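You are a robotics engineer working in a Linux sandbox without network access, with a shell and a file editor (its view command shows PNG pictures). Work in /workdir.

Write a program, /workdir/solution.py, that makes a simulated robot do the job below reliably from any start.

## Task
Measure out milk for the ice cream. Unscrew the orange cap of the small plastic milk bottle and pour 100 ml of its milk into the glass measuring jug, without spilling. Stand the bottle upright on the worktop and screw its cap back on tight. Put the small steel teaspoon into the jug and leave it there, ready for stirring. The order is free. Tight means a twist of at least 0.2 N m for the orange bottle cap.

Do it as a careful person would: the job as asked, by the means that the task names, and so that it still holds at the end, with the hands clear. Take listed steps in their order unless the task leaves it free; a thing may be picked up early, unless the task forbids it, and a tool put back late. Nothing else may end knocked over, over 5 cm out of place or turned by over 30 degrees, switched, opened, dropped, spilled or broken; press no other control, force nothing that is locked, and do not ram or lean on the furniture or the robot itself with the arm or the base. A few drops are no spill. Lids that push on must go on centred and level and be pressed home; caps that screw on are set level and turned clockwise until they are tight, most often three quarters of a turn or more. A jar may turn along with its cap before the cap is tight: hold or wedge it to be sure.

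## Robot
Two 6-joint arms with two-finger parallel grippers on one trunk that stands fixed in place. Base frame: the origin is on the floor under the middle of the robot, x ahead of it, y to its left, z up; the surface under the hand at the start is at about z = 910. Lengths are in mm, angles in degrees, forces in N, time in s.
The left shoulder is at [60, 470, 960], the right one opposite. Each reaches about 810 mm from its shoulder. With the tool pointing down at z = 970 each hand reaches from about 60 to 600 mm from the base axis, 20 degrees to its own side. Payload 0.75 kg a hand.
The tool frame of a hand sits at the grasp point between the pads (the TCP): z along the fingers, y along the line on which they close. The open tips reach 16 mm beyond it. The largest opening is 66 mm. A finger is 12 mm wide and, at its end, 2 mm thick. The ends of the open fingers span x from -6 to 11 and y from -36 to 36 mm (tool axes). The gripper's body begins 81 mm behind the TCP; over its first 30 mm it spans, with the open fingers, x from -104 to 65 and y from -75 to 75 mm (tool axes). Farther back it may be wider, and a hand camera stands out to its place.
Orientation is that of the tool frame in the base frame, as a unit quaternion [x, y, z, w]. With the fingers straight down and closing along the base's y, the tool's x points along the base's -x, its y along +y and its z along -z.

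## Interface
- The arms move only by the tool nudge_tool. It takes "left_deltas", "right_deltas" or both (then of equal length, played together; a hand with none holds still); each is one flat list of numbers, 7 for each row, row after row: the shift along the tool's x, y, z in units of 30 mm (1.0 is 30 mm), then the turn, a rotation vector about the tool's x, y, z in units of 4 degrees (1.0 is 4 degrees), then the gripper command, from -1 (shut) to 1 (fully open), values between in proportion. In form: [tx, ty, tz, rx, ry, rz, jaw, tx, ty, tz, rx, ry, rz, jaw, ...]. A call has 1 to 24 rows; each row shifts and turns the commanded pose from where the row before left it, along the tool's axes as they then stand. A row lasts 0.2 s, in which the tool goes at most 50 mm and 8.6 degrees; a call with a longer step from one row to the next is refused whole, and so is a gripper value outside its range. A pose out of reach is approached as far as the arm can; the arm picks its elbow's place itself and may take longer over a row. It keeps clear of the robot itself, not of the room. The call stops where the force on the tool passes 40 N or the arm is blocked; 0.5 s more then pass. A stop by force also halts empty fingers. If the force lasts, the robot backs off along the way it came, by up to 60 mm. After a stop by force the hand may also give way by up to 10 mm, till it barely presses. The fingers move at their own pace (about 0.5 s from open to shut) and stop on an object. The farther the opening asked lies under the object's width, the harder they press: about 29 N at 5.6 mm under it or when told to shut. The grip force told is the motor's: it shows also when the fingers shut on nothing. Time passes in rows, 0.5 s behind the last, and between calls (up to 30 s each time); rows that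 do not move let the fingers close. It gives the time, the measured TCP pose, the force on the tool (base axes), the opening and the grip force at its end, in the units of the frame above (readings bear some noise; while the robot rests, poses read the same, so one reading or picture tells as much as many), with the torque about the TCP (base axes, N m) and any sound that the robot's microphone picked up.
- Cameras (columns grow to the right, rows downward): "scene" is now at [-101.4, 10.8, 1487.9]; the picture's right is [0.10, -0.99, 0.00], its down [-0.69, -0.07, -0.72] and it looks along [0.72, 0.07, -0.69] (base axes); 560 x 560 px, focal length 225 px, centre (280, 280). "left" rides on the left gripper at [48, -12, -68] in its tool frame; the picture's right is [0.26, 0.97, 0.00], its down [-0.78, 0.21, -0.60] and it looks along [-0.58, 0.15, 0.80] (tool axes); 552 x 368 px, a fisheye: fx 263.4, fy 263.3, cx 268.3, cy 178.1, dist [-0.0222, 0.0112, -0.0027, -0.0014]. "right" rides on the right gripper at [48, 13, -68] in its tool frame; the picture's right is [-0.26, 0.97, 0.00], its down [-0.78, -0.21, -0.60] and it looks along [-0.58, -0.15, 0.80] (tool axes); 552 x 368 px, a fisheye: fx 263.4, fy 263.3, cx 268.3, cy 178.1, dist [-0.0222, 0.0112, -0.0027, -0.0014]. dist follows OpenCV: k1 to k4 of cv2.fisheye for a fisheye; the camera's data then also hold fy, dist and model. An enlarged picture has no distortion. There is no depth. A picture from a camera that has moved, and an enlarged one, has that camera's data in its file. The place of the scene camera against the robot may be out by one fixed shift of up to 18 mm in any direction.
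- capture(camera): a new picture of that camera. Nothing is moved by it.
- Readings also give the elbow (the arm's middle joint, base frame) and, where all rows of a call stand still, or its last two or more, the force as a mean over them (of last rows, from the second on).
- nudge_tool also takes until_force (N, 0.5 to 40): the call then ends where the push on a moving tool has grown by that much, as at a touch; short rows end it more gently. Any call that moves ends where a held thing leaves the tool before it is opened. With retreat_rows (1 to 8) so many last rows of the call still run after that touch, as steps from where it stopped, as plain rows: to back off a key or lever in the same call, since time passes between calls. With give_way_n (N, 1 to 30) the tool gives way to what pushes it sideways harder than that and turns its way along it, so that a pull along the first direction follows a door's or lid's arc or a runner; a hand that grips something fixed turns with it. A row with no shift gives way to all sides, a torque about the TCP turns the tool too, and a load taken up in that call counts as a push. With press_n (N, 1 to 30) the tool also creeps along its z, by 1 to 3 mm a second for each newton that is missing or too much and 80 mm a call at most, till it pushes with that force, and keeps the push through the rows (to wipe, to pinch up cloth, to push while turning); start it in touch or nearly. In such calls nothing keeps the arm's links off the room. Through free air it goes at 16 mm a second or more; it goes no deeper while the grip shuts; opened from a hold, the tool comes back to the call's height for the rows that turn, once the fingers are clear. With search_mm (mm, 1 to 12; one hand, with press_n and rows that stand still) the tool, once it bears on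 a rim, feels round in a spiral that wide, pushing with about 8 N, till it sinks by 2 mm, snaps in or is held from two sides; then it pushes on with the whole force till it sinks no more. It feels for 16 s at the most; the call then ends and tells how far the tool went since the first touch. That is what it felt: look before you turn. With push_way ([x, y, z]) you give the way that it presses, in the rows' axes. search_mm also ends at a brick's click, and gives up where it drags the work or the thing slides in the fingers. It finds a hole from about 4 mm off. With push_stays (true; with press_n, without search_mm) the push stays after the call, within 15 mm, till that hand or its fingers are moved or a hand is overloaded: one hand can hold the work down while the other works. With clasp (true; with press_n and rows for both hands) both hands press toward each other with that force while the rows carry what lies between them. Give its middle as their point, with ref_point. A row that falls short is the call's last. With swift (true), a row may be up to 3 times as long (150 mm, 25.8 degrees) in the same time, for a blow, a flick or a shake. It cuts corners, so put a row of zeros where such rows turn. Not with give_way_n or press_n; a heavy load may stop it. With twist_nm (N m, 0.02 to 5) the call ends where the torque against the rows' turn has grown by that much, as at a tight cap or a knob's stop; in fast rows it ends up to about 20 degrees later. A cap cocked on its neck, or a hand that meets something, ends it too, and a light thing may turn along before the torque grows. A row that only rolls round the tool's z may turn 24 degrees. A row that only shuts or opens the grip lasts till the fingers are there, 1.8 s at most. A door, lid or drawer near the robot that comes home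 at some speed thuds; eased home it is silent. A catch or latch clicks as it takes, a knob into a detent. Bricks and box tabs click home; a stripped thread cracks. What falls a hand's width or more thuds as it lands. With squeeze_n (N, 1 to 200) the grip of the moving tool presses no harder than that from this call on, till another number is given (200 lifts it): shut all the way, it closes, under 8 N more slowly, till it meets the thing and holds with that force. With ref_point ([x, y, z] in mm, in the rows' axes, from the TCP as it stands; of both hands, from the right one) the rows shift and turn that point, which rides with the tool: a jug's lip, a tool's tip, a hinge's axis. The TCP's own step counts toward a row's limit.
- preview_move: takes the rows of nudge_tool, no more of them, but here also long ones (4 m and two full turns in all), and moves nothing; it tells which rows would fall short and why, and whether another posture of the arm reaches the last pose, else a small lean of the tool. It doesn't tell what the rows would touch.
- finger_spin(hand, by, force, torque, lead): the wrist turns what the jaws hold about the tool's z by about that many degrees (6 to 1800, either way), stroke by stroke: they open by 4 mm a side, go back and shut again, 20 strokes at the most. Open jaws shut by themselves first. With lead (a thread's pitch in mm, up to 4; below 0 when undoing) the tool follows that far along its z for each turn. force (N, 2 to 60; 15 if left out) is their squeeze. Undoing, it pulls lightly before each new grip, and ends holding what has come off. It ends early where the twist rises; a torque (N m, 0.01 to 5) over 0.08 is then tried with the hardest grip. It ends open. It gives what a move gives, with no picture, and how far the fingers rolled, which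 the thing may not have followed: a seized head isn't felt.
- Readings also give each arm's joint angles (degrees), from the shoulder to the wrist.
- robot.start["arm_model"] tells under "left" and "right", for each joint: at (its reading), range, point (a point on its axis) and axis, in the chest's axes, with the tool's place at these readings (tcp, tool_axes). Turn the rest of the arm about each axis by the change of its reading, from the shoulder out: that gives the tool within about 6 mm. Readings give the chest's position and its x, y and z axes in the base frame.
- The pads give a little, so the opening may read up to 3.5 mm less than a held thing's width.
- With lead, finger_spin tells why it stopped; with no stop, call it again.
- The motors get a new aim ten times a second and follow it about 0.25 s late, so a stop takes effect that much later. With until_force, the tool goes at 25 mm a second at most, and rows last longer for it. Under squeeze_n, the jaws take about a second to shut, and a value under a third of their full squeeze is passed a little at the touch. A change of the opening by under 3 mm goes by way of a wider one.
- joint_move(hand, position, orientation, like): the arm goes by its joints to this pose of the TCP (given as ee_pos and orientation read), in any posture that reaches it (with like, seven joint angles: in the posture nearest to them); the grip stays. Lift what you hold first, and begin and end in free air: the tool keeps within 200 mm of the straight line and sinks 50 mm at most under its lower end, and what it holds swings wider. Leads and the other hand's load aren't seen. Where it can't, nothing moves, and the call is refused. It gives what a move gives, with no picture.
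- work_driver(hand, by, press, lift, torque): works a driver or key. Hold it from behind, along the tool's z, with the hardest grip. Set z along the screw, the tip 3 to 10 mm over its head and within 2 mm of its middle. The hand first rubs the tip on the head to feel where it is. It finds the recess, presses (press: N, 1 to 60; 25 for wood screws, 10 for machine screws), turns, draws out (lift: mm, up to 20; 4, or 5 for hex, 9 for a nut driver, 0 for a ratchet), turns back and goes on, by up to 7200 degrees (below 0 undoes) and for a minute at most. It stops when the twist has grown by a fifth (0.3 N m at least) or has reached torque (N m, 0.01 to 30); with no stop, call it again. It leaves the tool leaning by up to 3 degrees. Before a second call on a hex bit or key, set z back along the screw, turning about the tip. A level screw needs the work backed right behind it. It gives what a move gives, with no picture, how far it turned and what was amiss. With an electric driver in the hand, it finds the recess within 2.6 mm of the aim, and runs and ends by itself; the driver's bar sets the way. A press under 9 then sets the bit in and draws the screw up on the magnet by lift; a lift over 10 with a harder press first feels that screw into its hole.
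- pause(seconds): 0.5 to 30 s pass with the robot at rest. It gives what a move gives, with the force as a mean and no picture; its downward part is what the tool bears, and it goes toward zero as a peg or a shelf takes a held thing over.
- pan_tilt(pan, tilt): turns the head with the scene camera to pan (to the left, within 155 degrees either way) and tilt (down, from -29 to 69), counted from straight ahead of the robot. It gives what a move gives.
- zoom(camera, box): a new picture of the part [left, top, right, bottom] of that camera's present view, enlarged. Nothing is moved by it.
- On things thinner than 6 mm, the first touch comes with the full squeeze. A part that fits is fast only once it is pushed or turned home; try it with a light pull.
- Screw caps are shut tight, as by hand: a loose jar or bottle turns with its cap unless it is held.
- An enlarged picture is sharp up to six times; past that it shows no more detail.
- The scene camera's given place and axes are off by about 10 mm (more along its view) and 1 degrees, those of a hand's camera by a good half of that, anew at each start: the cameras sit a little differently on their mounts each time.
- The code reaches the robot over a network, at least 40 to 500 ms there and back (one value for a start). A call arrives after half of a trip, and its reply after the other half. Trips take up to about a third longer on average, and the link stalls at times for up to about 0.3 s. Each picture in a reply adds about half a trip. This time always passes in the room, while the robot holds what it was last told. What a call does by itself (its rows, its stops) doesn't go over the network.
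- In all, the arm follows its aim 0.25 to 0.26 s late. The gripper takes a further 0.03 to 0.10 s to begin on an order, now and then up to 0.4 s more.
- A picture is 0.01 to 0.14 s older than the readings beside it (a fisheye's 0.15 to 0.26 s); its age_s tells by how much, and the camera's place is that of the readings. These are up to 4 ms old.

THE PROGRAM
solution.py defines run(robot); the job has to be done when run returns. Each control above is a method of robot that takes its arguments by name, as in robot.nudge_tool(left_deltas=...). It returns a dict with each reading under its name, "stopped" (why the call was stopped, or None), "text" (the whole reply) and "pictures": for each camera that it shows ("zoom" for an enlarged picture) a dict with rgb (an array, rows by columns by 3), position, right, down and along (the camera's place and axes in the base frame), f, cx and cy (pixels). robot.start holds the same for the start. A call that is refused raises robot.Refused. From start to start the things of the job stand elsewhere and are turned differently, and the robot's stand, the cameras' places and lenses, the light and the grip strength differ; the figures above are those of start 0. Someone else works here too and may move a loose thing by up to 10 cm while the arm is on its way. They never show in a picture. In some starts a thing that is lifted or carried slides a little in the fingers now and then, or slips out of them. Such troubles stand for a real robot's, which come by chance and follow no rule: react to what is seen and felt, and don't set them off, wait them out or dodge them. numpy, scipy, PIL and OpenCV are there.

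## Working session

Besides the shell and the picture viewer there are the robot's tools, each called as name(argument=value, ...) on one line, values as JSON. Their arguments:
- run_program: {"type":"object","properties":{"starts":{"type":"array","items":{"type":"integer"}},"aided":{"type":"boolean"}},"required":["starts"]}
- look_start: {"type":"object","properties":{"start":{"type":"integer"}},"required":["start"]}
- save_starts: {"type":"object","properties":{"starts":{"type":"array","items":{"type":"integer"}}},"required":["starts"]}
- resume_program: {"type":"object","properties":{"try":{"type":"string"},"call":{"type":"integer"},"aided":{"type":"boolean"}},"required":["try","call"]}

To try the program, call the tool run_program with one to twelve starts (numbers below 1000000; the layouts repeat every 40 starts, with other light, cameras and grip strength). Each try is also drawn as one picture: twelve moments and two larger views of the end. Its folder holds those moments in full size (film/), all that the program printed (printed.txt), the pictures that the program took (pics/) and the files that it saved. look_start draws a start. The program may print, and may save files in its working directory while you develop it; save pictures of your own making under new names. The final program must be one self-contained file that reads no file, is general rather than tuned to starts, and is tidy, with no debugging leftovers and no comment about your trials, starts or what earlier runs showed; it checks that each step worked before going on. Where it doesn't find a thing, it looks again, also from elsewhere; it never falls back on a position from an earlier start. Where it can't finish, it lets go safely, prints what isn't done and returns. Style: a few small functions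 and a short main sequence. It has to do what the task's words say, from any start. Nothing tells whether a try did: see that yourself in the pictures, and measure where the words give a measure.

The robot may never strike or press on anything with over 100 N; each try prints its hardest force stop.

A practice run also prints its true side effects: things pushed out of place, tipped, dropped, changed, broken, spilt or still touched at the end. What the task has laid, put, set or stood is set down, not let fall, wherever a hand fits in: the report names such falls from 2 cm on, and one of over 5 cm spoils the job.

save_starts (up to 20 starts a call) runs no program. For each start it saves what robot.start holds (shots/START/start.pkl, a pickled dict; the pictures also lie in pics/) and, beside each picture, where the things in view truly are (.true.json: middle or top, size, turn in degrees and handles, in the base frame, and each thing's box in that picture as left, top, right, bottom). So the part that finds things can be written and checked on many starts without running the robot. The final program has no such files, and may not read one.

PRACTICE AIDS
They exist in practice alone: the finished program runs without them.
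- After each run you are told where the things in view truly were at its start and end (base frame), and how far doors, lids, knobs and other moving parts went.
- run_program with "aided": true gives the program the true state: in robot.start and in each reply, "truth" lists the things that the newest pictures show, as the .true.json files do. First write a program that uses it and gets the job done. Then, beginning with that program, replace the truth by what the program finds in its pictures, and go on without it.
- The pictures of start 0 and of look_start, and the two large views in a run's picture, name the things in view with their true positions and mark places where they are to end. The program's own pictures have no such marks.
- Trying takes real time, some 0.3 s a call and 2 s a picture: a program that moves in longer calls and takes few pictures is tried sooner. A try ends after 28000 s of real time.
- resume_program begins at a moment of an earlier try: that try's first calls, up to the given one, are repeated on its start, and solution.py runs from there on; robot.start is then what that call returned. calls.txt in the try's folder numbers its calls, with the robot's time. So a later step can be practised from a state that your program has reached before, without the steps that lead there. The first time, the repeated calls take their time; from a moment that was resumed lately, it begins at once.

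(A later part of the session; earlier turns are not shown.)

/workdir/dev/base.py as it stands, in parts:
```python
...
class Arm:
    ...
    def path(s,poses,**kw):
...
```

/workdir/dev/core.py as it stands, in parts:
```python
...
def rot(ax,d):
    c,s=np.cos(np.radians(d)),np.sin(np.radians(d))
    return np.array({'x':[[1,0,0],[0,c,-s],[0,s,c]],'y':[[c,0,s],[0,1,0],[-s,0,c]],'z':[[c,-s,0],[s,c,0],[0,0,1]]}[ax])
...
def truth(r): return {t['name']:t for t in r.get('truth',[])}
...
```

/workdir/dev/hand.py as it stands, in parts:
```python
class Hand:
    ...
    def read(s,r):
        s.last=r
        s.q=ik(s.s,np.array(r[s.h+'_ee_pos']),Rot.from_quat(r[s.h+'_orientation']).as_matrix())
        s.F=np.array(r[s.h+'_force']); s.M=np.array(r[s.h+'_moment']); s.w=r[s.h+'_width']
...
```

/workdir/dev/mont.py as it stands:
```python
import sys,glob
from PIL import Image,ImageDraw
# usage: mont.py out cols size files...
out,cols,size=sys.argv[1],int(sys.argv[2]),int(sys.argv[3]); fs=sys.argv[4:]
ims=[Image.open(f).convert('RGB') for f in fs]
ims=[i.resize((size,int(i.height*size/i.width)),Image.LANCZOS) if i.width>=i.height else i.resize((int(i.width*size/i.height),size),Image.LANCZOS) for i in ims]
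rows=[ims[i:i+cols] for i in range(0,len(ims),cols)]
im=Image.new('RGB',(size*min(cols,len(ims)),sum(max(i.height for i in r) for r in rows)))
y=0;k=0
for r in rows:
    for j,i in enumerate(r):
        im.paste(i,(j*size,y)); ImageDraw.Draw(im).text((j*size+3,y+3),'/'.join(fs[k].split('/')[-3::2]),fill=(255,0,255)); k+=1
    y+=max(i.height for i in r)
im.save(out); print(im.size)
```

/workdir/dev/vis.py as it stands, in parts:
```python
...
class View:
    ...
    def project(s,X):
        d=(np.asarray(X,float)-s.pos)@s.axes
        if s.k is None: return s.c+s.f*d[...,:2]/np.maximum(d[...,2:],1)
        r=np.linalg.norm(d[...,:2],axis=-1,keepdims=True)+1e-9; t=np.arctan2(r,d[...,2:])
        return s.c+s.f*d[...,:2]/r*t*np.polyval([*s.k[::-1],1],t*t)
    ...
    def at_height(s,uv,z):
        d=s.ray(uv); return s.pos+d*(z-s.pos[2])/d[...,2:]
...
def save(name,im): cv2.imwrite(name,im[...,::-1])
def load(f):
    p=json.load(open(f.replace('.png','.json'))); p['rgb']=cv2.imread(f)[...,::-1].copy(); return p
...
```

```bash
cd /workdir; cat dev/t12.py dev/t3.py dev/t5.py dev/t7.py dev/t9.py dev/t10.py dev/t11.py; ls runs/024_start41 runs/024_start41/pics; ls shots/0 shots/0/pics; cat shots/0/pics/000_scene.true.json | head -c 3000
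```

```text
def run2(robot):
    s=robot.start; T=truth(s); sc=View(s['pictures']['scene']); json.dump(T,open('truth.json','w'))
    R=Hand(robot,'right'); L=Hand(robot,'left')
    if R.p[1]>-450: R.go([300,-470,1158],side(0,90))
    P=np.array([[x,y,z] for x in (260,740) for y in (-440,380) for z in (910,1100)],float); uv=sc.project(P); print(uv.min(0),uv.max(0))
    for y in (-200,150): zoom_at(robot,sc,np.array([500,y,950.]),sc.f*.43)
    for n in ('small milk bottle','glass measuring jug','teaspoon'): zoom_at(robot,sc,np.array(T[n]['centre']),47)
    S=T['teaspoon']; A=L if S['centre'][1]>0 else R; yaw=S['yaw']; d=rot('z',yaw)[:,0]; G=np.array(S['centre'])-48*d
    for h in (130,60):
        best=None
        for lean in (0,10,20,30):
            out=unit((G-[60,-470*A.s,960])*[1,1,0]); M=turn(np.cross(out,Z)*lean)@side(yaw,90); q=ik(A.s,G-M[:,2]*h,M)
            if q[2]>30 and q[4]<124: break
        if abs(q[5])>172: M=M@rot('z',10)
        A.swing(G-M[:,2]*h,M,f'lean{lean}'); v=A.look(); zoom_at(robot,v,np.array(S['centre']),130,A.h)
N=[0]
def see(A,near,new=False,**kw):
    v=A.look(); D=[]
    dr=[]; x0=np.r_[near,0,0]; x,sc=fit(v,bottle_model(v),x0,[10,10,10,4,4],(12,6,3,2),draw=dr)
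    if sc<.7:
        x2,sc2=find_bottle(v,near,draw=D)
        if sc2>sc: x,sc,dr=x2,sc2,D
    N[0]+=1; save(f'fit{N[0]:02d}.png',picture(dr[0],1)); print('   saw',x,round(sc,2))
    return A.learn(x,new,**kw)
def run(robot):
  try: run2(robot)
  finally: pickle.dump(LOG,open('log.pkl','wb'))

H=175-68
def take(R,C,M,ds=(170,100,60,40)):
    for d in ds:
        R.go(C-[0,0,H]-M[:,2]*d,M,tag=f'd{d}',fix=3 if d<70 else 0); C=see(R,C,d==ds[0])
    R.go(C-[0,0,H]-M[:,2]*32,M,tag='d32',fix=3)
    R.go(C-[0,0,H]+M[:,2]*2,M,tag='in',mm=8)
    R.grip(-1); return C
def tell(A):
    T=A.truth
    print('   TRUE',[(n[:6],T[n]['centre'],T[n]['yaw'],T[n]['tilt']) for n in ('small milk bottle','orange bottle cap') if n in T])
def run2(robot):
    s=robot.start; T=truth(s); sc=View(s['pictures']['scene'])
    R=Hand(robot,'right'); L=Hand(robot,'left')
    C=np.array(T['orange bottle cap']['centre'])
    M=side(0,12)
    R.swing(C-M[:,2]*220+[0,0,30],side(0,45),'a')
    take(R,C,M)
    R.go(R.p+[0,0,40],tag='lift',fix=1)
    W=np.array([380,110,TOP+68.]); M=side(38,12)
    R.go(W+[0,0,40],M,tag='carry',fix=1)
    R.go(W+[0,0,25],M,tag='pre',mm=5)
    R.go(W-[0,0,25],M,tag='down',mm=4,until_force=5); R.sync()
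    R.grip(1); C=R.p+[0,0,H]
    R.go(R.p-M[:,2]*110,M,tag='back',mm=10)
    for a in (-15,-100):
        Mc=side(a,90); P=C+[0,0,60]+Mc[:,0]*65
        (L.swing if a==-15 else L.go)(P,Mc,tag='over'); C=see(L,C)
    Mc=side(-55,90); CL=C
    L.go(C+[0,0,70]+Mc[:,0]*30,Mc,tag='wait'); 
    take(R,R.p+M[:,2]*110+[0,0,H],M,(100,60,40))
    Mc=side(-55,90)@rot('z',140); C=CL
    L.go(C+[0,0,40],Mc,tag='40',fix=1); C=see(L,C,tilt=(9,9))
    L.go(C+[0,0,7],Mc,tag='on',mm=6,fix=3); C=see(L,C,tilt=(9,9)); tell(L)
    L.go(C+[0,0,7],Mc,tag='on',mm=6,fix=3)
    L.grip(-1); L.look(); tell(L)
    pickle.dump({h.h:{k:v for k,v in h.__dict__.items() if k not in('robot',)} for h in (R,L)},open('state.pkl','wb'))
    for k in range(10):
        r=L.go(R=fk(L.s,L.aim+L.slack)[1]@rot('z',-29),tag='turn'); R.read(r); R.rep(); L.look(); tell(L)
def run2(robot):
    R,L=restore(robot); R.read(robot.start); L.read(robot.start)
    sc=View(robot.capture(camera='scene')['pictures']['scene'])
    J=np.array([627.5,85,960.]); JR=J+[24,-5,0]
    def shots(tag):
        zoom_at(robot,sc,J,47); v=L.look(); zoom_at(robot,v,J-[0,0,30],70,'left'); R.look(); print('PIC',tag)
    R.reset(); L.reset(); R.lag[:,0]+=[0,1.2,0,-1.5,1,2]; R.doubt(); p0=R.p-[0,0,12]
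    R.go(p0+[0,0,40],tag='lift',mm=10,fix=2); R.look(); tell(R)
    R.go(p0+[0,0,150],tag='lift',fix=1); R.look(); tell(R)
    M=side(14,12); AZ=rot("z",14); JR=JR-[12,0,0]
    def pose(th):
        return np.r_[(JR-AZ[:,1]*150)[:2],1026+np.interp(th,[0,60],[88,62])],turn(-th*AZ[:,0])@M
    R.swing(*pose(0),tag='at')
    for th in (30,55): R.go(*pose(th),tag=f'th{th}',fix=1)
    mark('m3',R,L)
    for th in (60,64,68,71,74,77):
        R.go(*pose(th),tag=f'th{th}',deg=1); r=robot.pause(seconds=3); R.look(); tell(R); zoom_at(robot,sc,J+[0,-50,50],60)
    shots('after')
    for th in (55,30,0): R.go(*pose(th),tag=f'th{th}')
    robot.pause(seconds=3); shots('upright'); zoom_at(robot,sc,R.p-[24,-5,-20],47)
    mark('m4',R,L)
def run2(robot):
    R,L=restore(robot); R.read(robot.start); L.read(robot.start)
    R.look(); print([t for n,t in R.truth.items() if n in('small milk bottle','glass measuring jug','steel pot')])
    M=side(38,12); W=np.array([381.,112,987])
    R.swing(W+[0,0,125],M,'back'); R.go(W+[0,0,25],M,tag='pre',fix=1)
    for k in range(8):
        R.go(W+[0,0,10-5*k],M,tag='down',free=False); R.look(); tell(R)
        if R.p[2]-(W[2]+10-5*k)>6: break
    R.aim=R.q.copy(); R.doubt(); R.grip(1); R.look(); tell(R); R.grip(-1); R.look(); tell(R)
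    Mc=side(-55,90)@rot('z',-150)
    L.swing(np.array([362.4,115.1,1140]),Mc,'over'); L.look(); tell(L)
    L.go(np.array([362.4,115.1,1115]),Mc,tag='over',fix=2); L.look(); tell(L)
    mark('m5',R,L)
def tell(A):
    T=A.truth
    print('   TRUE',[(n[:6],T[n]['centre'],T[n]['yaw'],T[n]['tilt']) for n in ('small milk bottle','orange bottle cap') if n in T])
def run2(robot):
    R,L=restore(robot); R.read(robot.start); L.read(robot.start)
    Mc=side(-55,90)@rot('z',-150); P=np.array([362.4,115.1,1095.4])
    for dz in (8,3,-1,-5):
        L.go(P+[0,0,dz],Mc,tag='down',mm=3,free=dz>5); L.look(); tell(L)
    for k in range(10):
        r=robot.nudge_tool(left_deltas=[0,0,0,0,0,1,-1]*8,twist_nm=.3); L.read(r); L.rep('turn'); L.look(); tell(L)
        if r['stopped']: break
    r=robot.pause(seconds=1); print(r['text'])
    r=robot.nudge_tool(left_deltas=[0,0,0,0,0,.1,-1]*4); L.read(r); L.rep('more'); L.look(); tell(L)
    r=robot.nudge_tool(left_deltas=[0,0,0,0,0,.1,-1]*4); L.read(r); L.rep('more'); L.look(); tell(L)
def tell(A):
    T=A.truth
    print('   TRUE',[(n[:6],T[n]['centre'],T[n]['yaw'],T[n]['tilt']) for n in ('small milk bottle','orange bottle cap') if n in T])
def run2(robot):
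    R,L=restore(robot); R.read(robot.start); L.read(robot.start)
    for off,tilt in (([2.5,0,0],0),([0,4,0],0),([-4,-4,0],0),([0,0,0],3),([0,0,0],6)):
        print('==',off,tilt)
        Mc=rot('x',tilt)@side(-55,90)@rot('z',-150); P=np.array([362.4,115.1,1095.4])+off+[0,-tilt*.27,0]
        L.go(P+[0,0,20],Mc,tag='over',fix=2); L.go(P+[0,0,14],Mc,tag='over',fix=2); L.look(); tell(L)
        L.go(P+[0,0,-8],Mc,tag='down',mm=3,free=False); L.look(); tell(L)
        r=L.go(R=Mc@rot('z',70),tag='turn',free=False,deg=6); L.look(); tell(L)
        L.go(L.p+[0,0,12],tag='pull',free=False); L.look(); tell(L)
        L.go(P+[0,0,0],tag='pull',free=False)
        r=L.go(R=Mc,tag='unturn',free=False,deg=6); L.go(P+[0,0,20],tag='up'); L.look(); tell(L)
def run2(robot):
    R,L=restore(robot); R.read(robot.start); L.read(robot.start)
    Mc=side(-55,90)@rot('z',-150); P=np.array([362.4,115.1,1095.4])
    for dx,dz in ((0,30),(-25,30),(-25,50),(-15,40)):
        L.go(P+[0,0,dz]+Mc[:,0]*dx,Mc,tag='view',fix=1); v=L.look(); tell(L); zoom_at(robot,v,P-[0,0,22],75,'left')
runs/024_start41:
calls.txt
film
film.png
log.pkl
pics
printed.txt
solution.py
truth.json

runs/024_start41/pics:
000_left.json
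000_left.png
000_right.json
000_right.png
000_scene.json
000_scene.png
001_zoom.json
001_zoom.png
002_zoom.json
002_zoom.png
003_zoom.json
003_zoom.png
004_zoom.json
004_zoom.png
005_zoom.json
005_zoom.png
009_left.json
009_left.png
011_zoom.json
011_zoom.png
013_left.json
013_left.png
014_zoom.json
014_zoom.png
shots/0:
pics
start.pkl

shots/0/pics:
000_left.json
000_left.png
000_left.true.json
000_right.json
000_right.png
000_right.true.json
000_scene.json
000_scene.png
000_scene.true.json
{"time_s": 0.0, "things": [{"name": "small milk bottle", "centre": [647.0, -234.0, 1000.0], "size": [63.0, 62.0, 180.0], "yaw": -5.0, "tilt": 0, "foot_top_z": [910.0, 1090.0], "box": [353, 233, 377, 273]}, {"name": "glass measuring jug", "centre": [625.0, 109.0, 968.0], "size": [200.0, 152.0, 116.0], "yaw": -84.0, "tilt": 0, "foot_top_z": [910.0, 1026.0], "box": [250, 233, 305, 276]}, {"name": "quartz worktop", "top": [630.0, -40.0, 910.0], "size": [1920.0, 760.0], "yaw": -90.0, "box": [0, 214, 560, 389]}, {"name": "teaspoon", "centre": [464.0, 175.0, 917.0], "size": [140.0, 29.0, 14.0], "yaw": -118.0, "tilt": 0, "foot_top_z": [910.0, 924.0], "handles": [[473.0, 192.0, 917.0]], "box": [238, 286, 269, 301]}, {"name": "steel pot", "centre": [661.0, 466.0, 1000.0], "size": [397.0, 205.0, 144.0], "yaw": -64.0, "tilt": 0, "foot_top_z": [928.0, 1072.0], "box": [131, 215, 236, 273]}, {"name": "orange bottle cap", "centre": [647.0, -234.0, 1085.0], "size": [41.0, 41.0, 18.0], "yaw": -5.0, "tilt": 0, "foot_top_z": [1076.0, 1094.0], "box": [365, 226, 379, 236]}, {"name": "top left drawer unit drawer", "centre": [472.0, 622.0, 779.0], "handles": [[225.0, 622.0, 797.0]], "moves": "slides", "axis": [-1.0, 0.0, 0.0], "now": 0.0, "shut_open": [0.0, 475.0], "box": [38, 341, 206, 367]}]}
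```

View /workdir/start0/pics/000_scene.png

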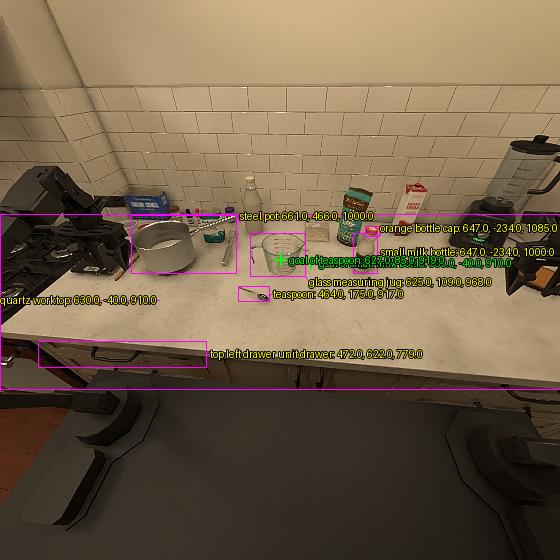

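```bash
cd /workdir; python3 dev/mont.py /tmp/a.png 4 400 runs/024_start*/pics/005_zoom.png; python3 dev/mont.py /tmp/b.png 4 400 runs/024_start*/pics/004_zoom.png;  python3 dev/mont.py /tmp/c.png 4 400 runs/024_start*/pics/001_zoom.png runs/024_start*/pics/002_zoom.png; for d in runs/024*; do ls $d/pics | grep png | tr '\n' ' '; echo; done
```

```text
(1600, 800)
(1600, 800)
(1600, 1600)
000_left.png 000_right.png 000_scene.png 001_zoom.png 002_zoom.png 003_zoom.png 004_zoom.png 005_zoom.png 009_left.png 011_zoom.png 013_left.png 014_zoom.png 
000_left.png 000_right.png 000_scene.png 001_zoom.png 002_zoom.png 003_zoom.png 004_zoom.png 005_zoom.png 007_left.png 009_zoom.png 011_left.png 012_zoom.png 
000_left.png 000_right.png 000_scene.png 001_zoom.png 002_zoom.png 003_zoom.png 004_zoom.png 005_zoom.png 008_left.png 009_zoom.png 011_left.png 012_zoom.png 
000_left.png 000_right.png 000_scene.png 001_zoom.png 002_zoom.png 003_zoom.png 004_zoom.png 005_zoom.png 008_left.png 009_zoom.png 011_left.png 012_zoom.png 
000_left.png 000_right.png 000_scene.png 002_zoom.png 003_zoom.png 004_zoom.png 005_zoom.png 006_zoom.png 010_left.png 011_zoom.png 013_left.png 014_zoom.png 
000_left.png 000_right.png 000_scene.png 001_zoom.png 002_zoom.png 003_zoom.png 004_zoom.png 005_zoom.png 008_left.png 009_zoom.png 011_left.png 012_zoom.png 
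000_left.png 000_right.png 000_scene.png 001_zoom.png 002_zoom.png 003_zoom.png 004_zoom.png 005_zoom.png 008_left.png 009_zoom.png 011_left.png 012_zoom.png 
000_left.png 000_right.png 000_scene.png 002_zoom.png 003_zoom.png 004_zoom.png 005_zoom.png 006_zoom.png 009_right.png 010_zoom.png 012_right.png 013_zoom.png 
```

View /tmp/a.png

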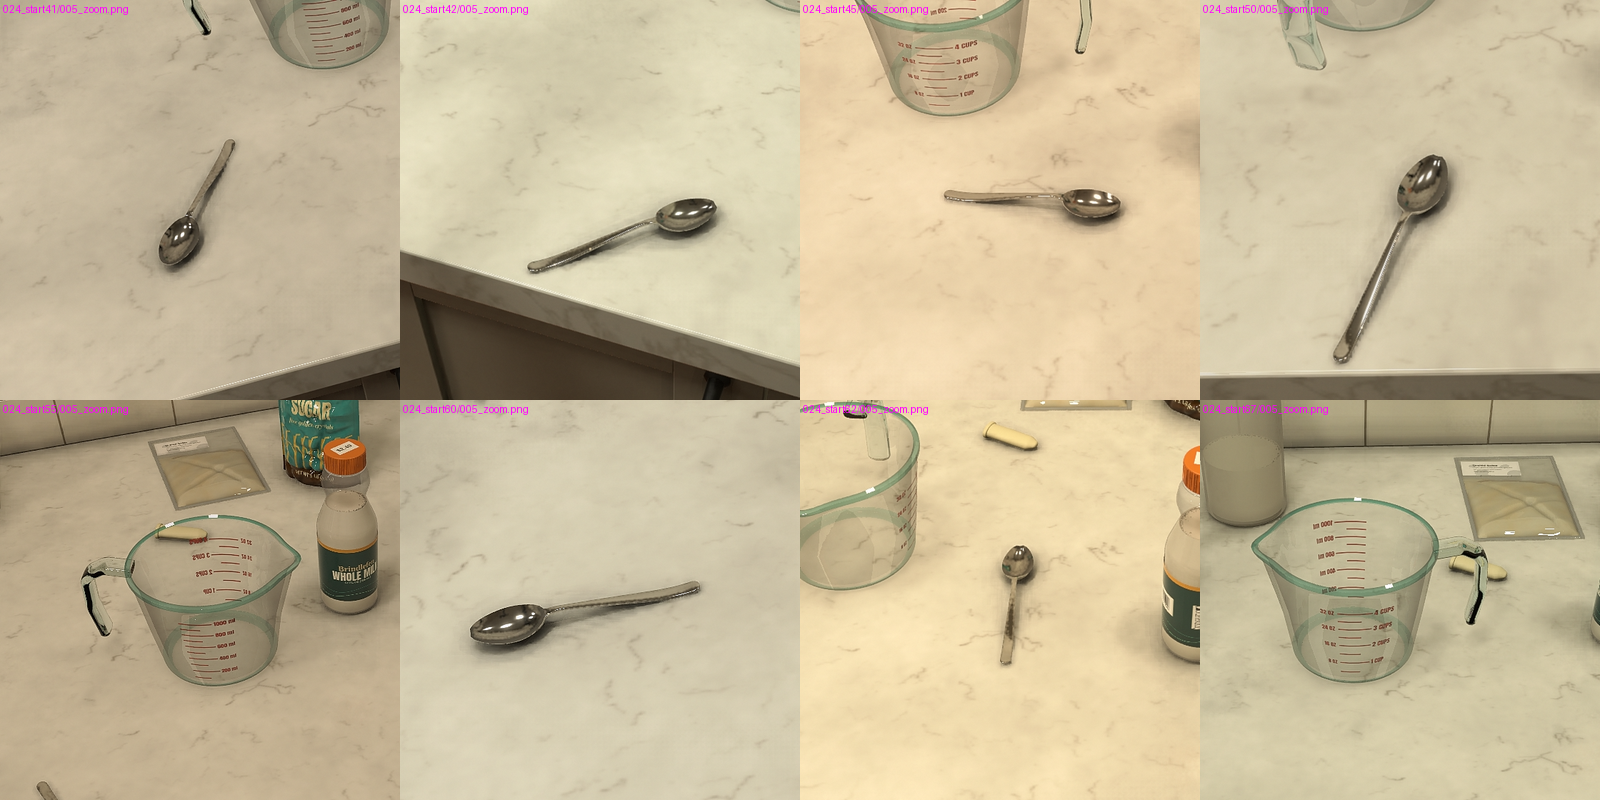

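View /tmp/b.png

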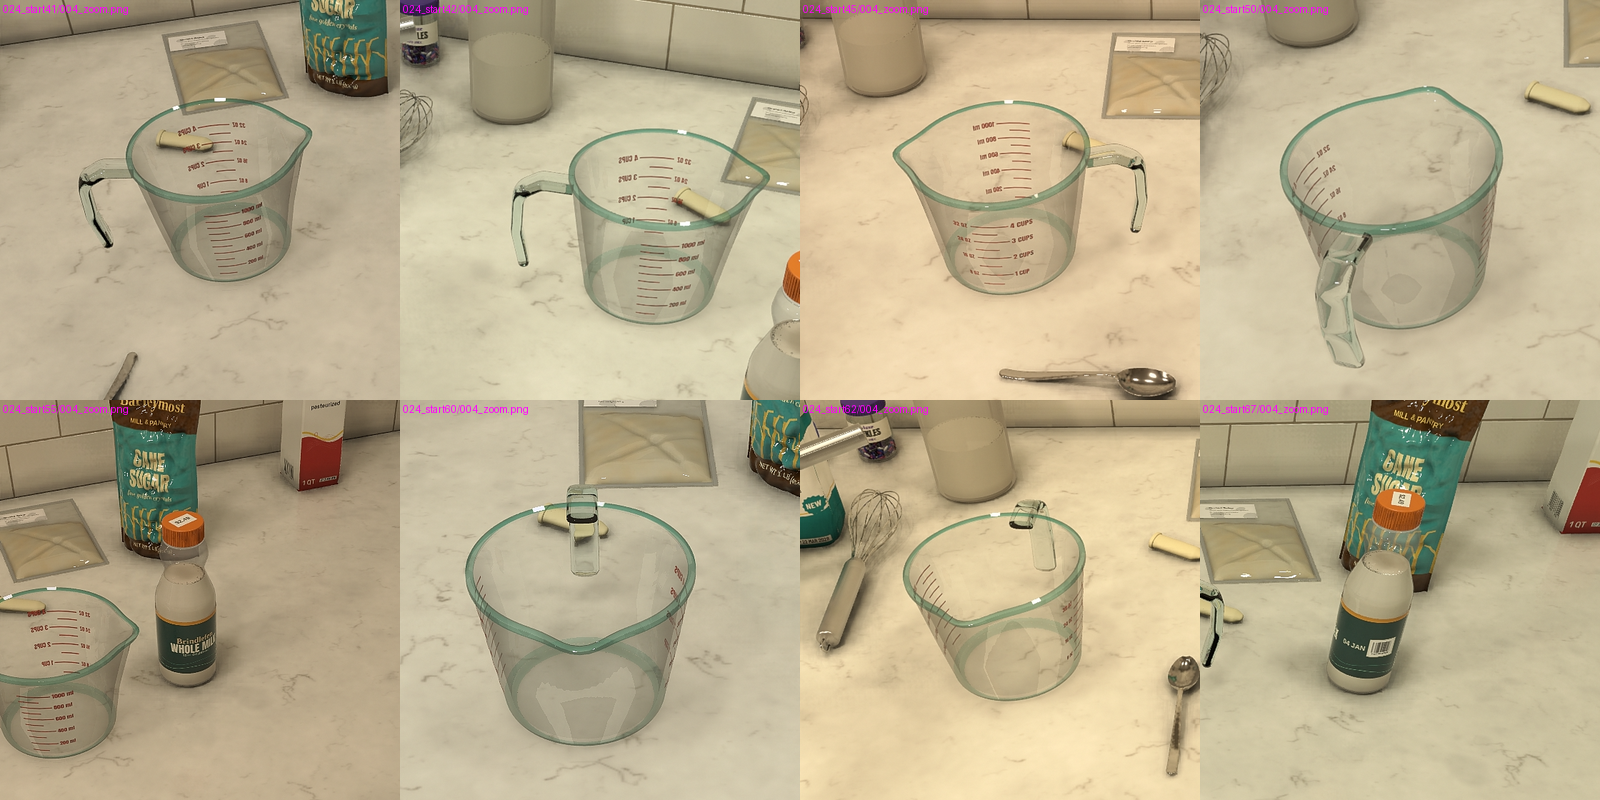

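```bash
cd /workdir; python3 dev/mont.py /tmp/a.png 4 460 $(for d in runs/024*; do ls $d/pics/*_{left,right}.png | grep -v 000_ | sort; done); python3 dev/mont.py /tmp/b.png 4 460 $(for d in runs/024*; do ls $d/pics/*zoom.png | tail -2; done)
```

```text
(1840, 1224)
(1840, 1840)
```

View /tmp/a.png

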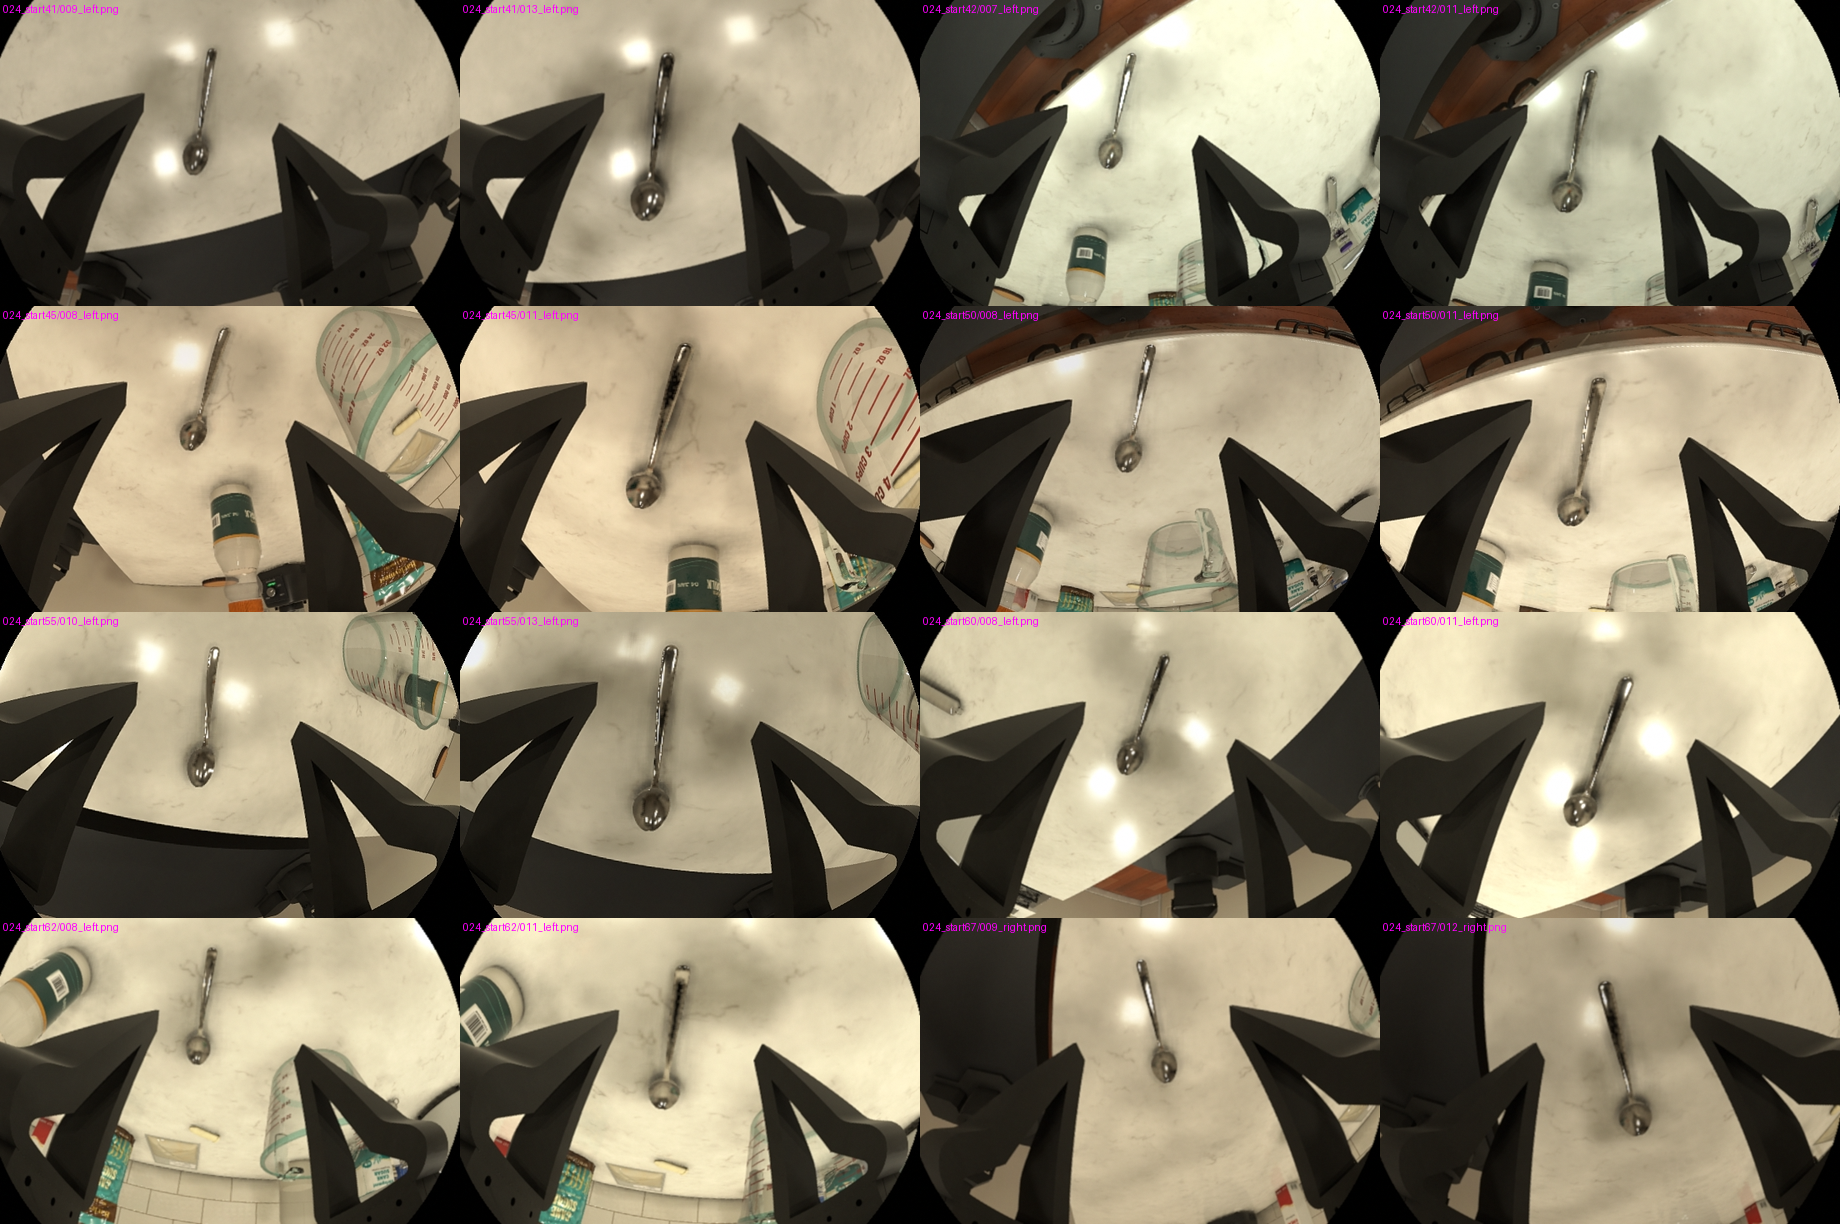

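```bash
cd /workdir; cat > dev/lib.py <<'E'
import sys,glob,os
sys.path.insert(0,'/workdir/dev')
exec(open('/workdir/dev/core.py').read()); exec(open('/workdir/dev/vis.py').read())
E
cat > /tmp/o.py <<'E'
exec(open('/workdir/dev/lib.py').read())
ims=[];ims2=[]
for d in sorted(glob.glob('runs/024*')):
    T=json.load(open(d+'/truth.json')); zs=sorted(glob.glob(d+'/pics/*zoom.png'))
    for nm,k,z,out,ex,ey,res in (('teaspoon',4,918,ims,(-100,100),(-40,40),.25),('glass measuring jug',3,1024,ims2,(-150,130),(-100,100),.6)):
        v=View(load(zs[k])); t=T[nm]
        # shift so that the box centre is at the true place
        c=v.at_height(np.array([v.rgb.shape[1]/2,v.rgb.shape[0]/2]),t['centre'][2])
        X,Y=np.meshgrid(np.arange(*ex,res),np.arange(*ey,res)); P=np.stack([X,-Y,0*X],-1)@rot('z',t['yaw']).T+[*t['centre'][:2],z]
        uv=v.project(P).astype(np.float32)-.5; im=cv2.remap(v.rgb,uv[...,0],uv[...,1],cv2.INTER_CUBIC); out.append(im)
    print(d,v.rgb.shape,v.f,T['teaspoon'],T['glass measuring jug']['centre'])
save('/tmp/a.png',np.vstack([np.hstack(ims[i:i+2]) for i in range(0,8,2)]))
save('/tmp/b.png',np.vstack([np.hstack(ims2[i:i+4]) for i in range(0,8,4)]))
E
python3 /tmp/o.py
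```

```text
runs/024_start41 (560, 560, 3) 1277.6 {'name': 'teaspoon', 'centre': [406.0, 71.0, 917.0], 'size': [140.0, 29.0, 14.0], 'yaw': 154.0, 'tilt': 0, 'foot_top_z': [910.0, 924.0], 'handles': [[423.0, 63.0, 917.0]]} [589.0, -43.0, 968.0]
runs/024_start42 (560, 560, 3) 1496.4 {'name': 'teaspoon', 'centre': [338.0, 224.0, 917.0], 'size': [140.0, 29.0, 14.0], 'yaw': -50.0, 'tilt': 0, 'foot_top_z': [910.0, 924.0], 'handles': [[325.0, 239.0, 917.0]]} [673.0, 197.0, 968.0]
runs/024_start45 (560, 560, 3) 1449.1 {'name': 'teaspoon', 'centre': [458.0, 82.0, 917.0], 'size': [140.0, 29.0, 14.0], 'yaw': -97.0, 'tilt': 0, 'foot_top_z': [910.0, 924.0], 'handles': [[460.0, 101.0, 917.0]]} [610.0, 139.0, 968.0]
runs/024_start50 (560, 560, 3) 1581.0 {'name': 'teaspoon', 'centre': [302.0, 77.0, 917.0], 'size': [140.0, 29.0, 14.0], 'yaw': -20.0, 'tilt': 0, 'foot_top_z': [910.0, 924.0], 'handles': [[284.0, 84.0, 917.0]]} [517.0, 120.0, 968.0]
runs/024_start55 (560, 560, 3) 1250.8 {'name': 'teaspoon', 'centre': [414.0, 29.0, 917.0], 'size': [140.0, 29.0, 14.0], 'yaw': -163.0, 'tilt': 0, 'foot_top_z': [910.0, 924.0], 'handles': [[433.0, 35.0, 917.0]]} [606.0, -120.0, 968.0]
runs/024_start60 (560, 560, 3) 1682.8 {'name': 'teaspoon', 'centre': [387.0, 203.0, 917.0], 'size': [140.0, 29.0, 14.0], 'yaw': 107.0, 'tilt': 0, 'foot_top_z': [910.0, 924.0], 'handles': [[393.0, 184.0, 917.0]]} [577.0, -5.0, 968.0]
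runs/024_start62 (560, 560, 3) 1352.5 {'name': 'teaspoon', 'centre': [514.0, 82.0, 917.0], 'size': [140.0, 29.0, 14.0], 'yaw': -2.0, 'tilt': 0, 'foot_top_z': [910.0, 924.0], 'handles': [[495.0, 82.0, 917.0]]} [613.0, 235.0, 968.0]
runs/024_start67 (560, 560, 3) 1336.3 {'name': 'teaspoon', 'centre': [339.0, -199.0, 917.0], 'size': [140.0, 29.0, 14.0], 'yaw': -65.0, 'tilt': 0, 'foot_top_z': [910.0, 924.0], 'handles': [[331.0, -182.0, 917.0]]} [645.0, -82.0, 968.0]
```

View /tmp/a.png

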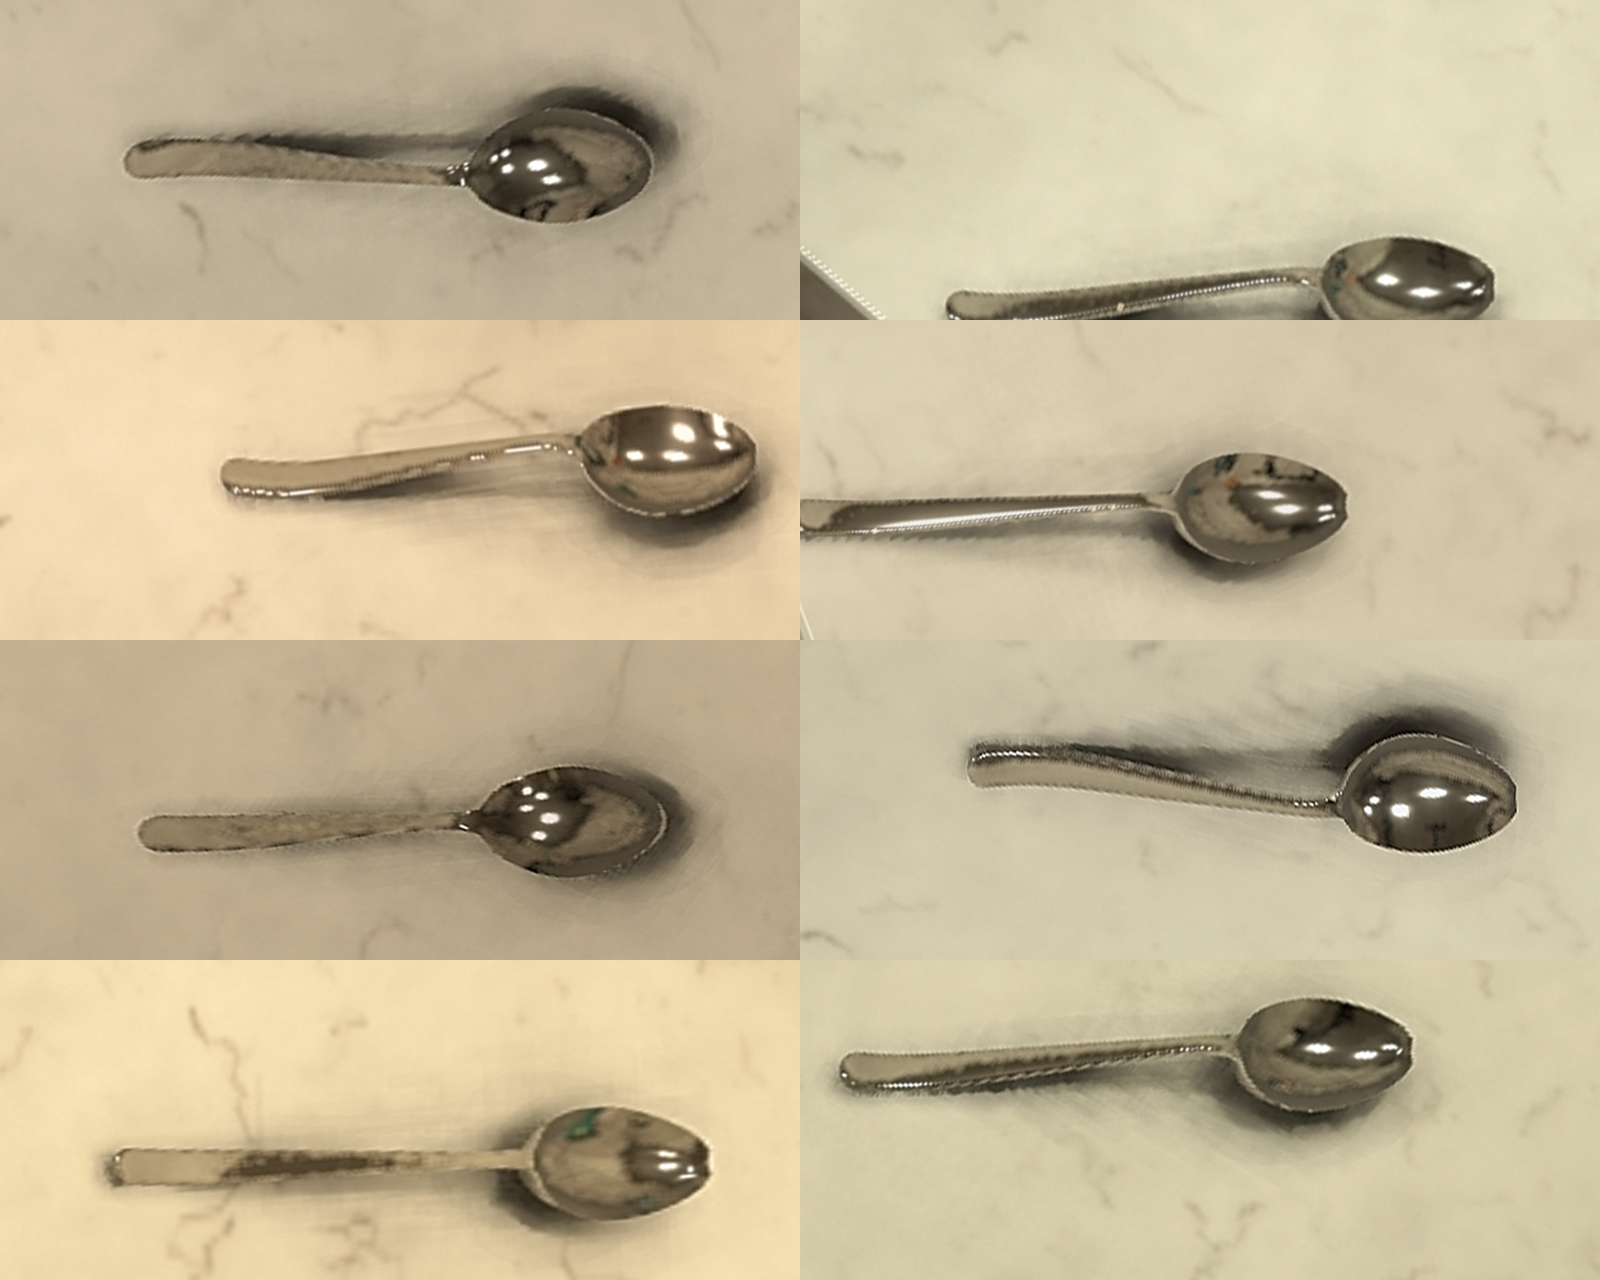

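View /tmp/b.png

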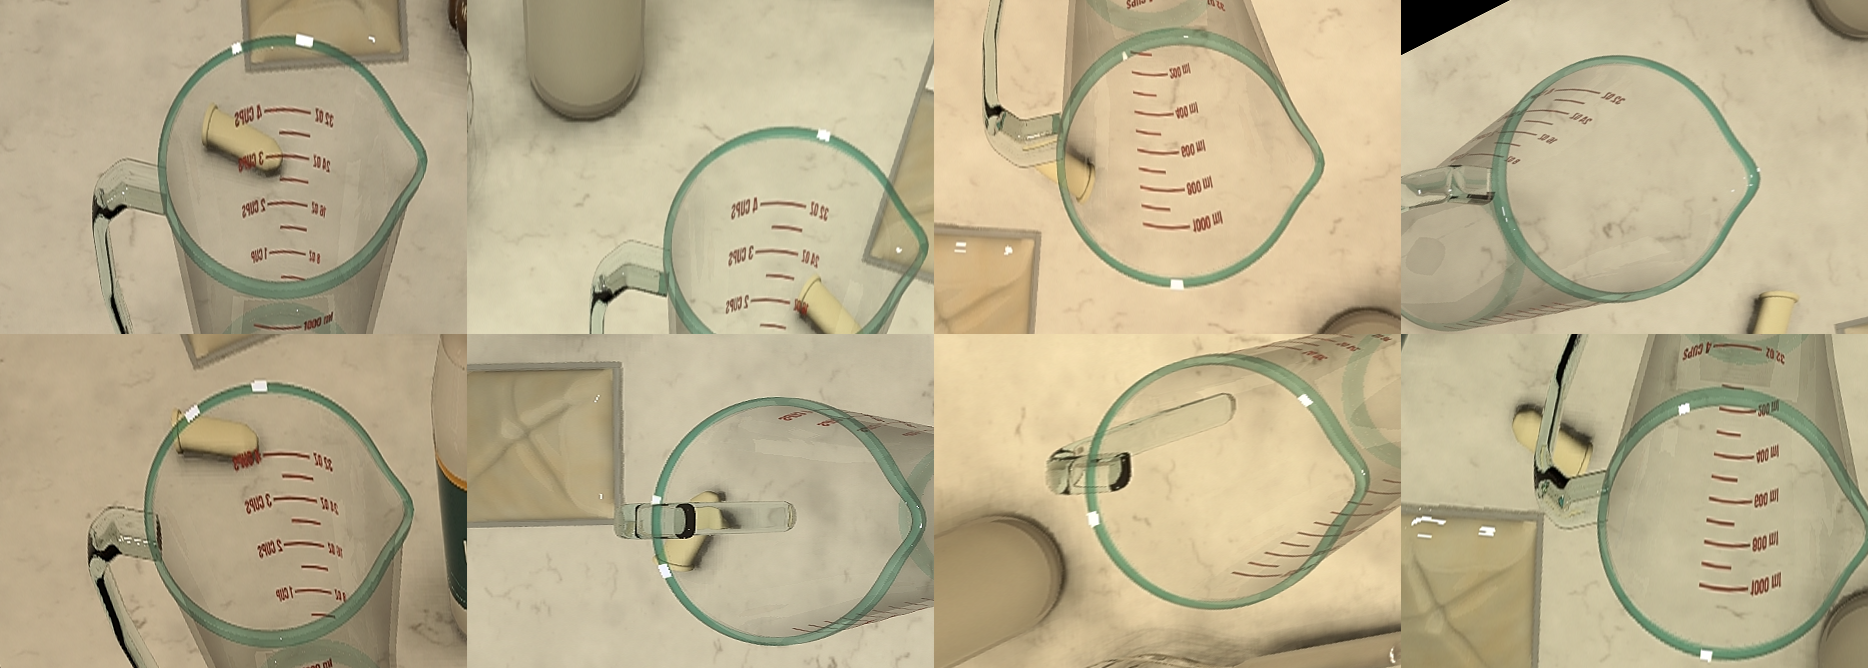

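```bash
cd /workdir; ls runs/018_start0/pics/*.png | tr '\n' ' '; python3 - <<'E'
import cv2,numpy as np
fs=['runs/014_start0/pics/121_zoom.png','runs/018_start0/pics/193_zoom.png','runs/018_start0/pics/184_zoom.png','runs/018_start0/pics/195_zoom.png']
ims=[cv2.imread(f) for f in fs]; print([i.shape for i in ims])
o=[cv2.resize(i[130:450,120:440] if k<2 else i,(800,800),interpolation=cv2.INTER_CUBIC) for k,i in enumerate(ims)]
cv2.imwrite('/tmp/a.png',np.vstack([np.hstack(o[:2]),np.hstack(o[2:])]))
E
```

```text
runs/018_start0/pics/141_right.png runs/018_start0/pics/142_scene.png runs/018_start0/pics/146_right.png runs/018_start0/pics/149_right.png runs/018_start0/pics/159_right.png runs/018_start0/pics/160_zoom.png runs/018_start0/pics/164_right.png runs/018_start0/pics/165_zoom.png runs/018_start0/pics/168_right.png runs/018_start0/pics/169_zoom.png runs/018_start0/pics/173_right.png runs/018_start0/pics/174_zoom.png runs/018_start0/pics/177_right.png runs/018_start0/pics/178_zoom.png runs/018_start0/pics/182_right.png runs/018_start0/pics/183_zoom.png runs/018_start0/pics/184_zoom.png runs/018_start0/pics/185_left.png runs/018_start0/pics/186_zoom.png runs/018_start0/pics/187_right.png runs/018_start0/pics/193_zoom.png runs/018_start0/pics/194_left.png runs/018_start0/pics/195_zoom.png runs/018_start0/pics/196_right.png runs/018_start0/pics/197_zoom.png [(560, 560, 3), (560, 560, 3), (560, 560, 3), (552, 552, 3)]
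```

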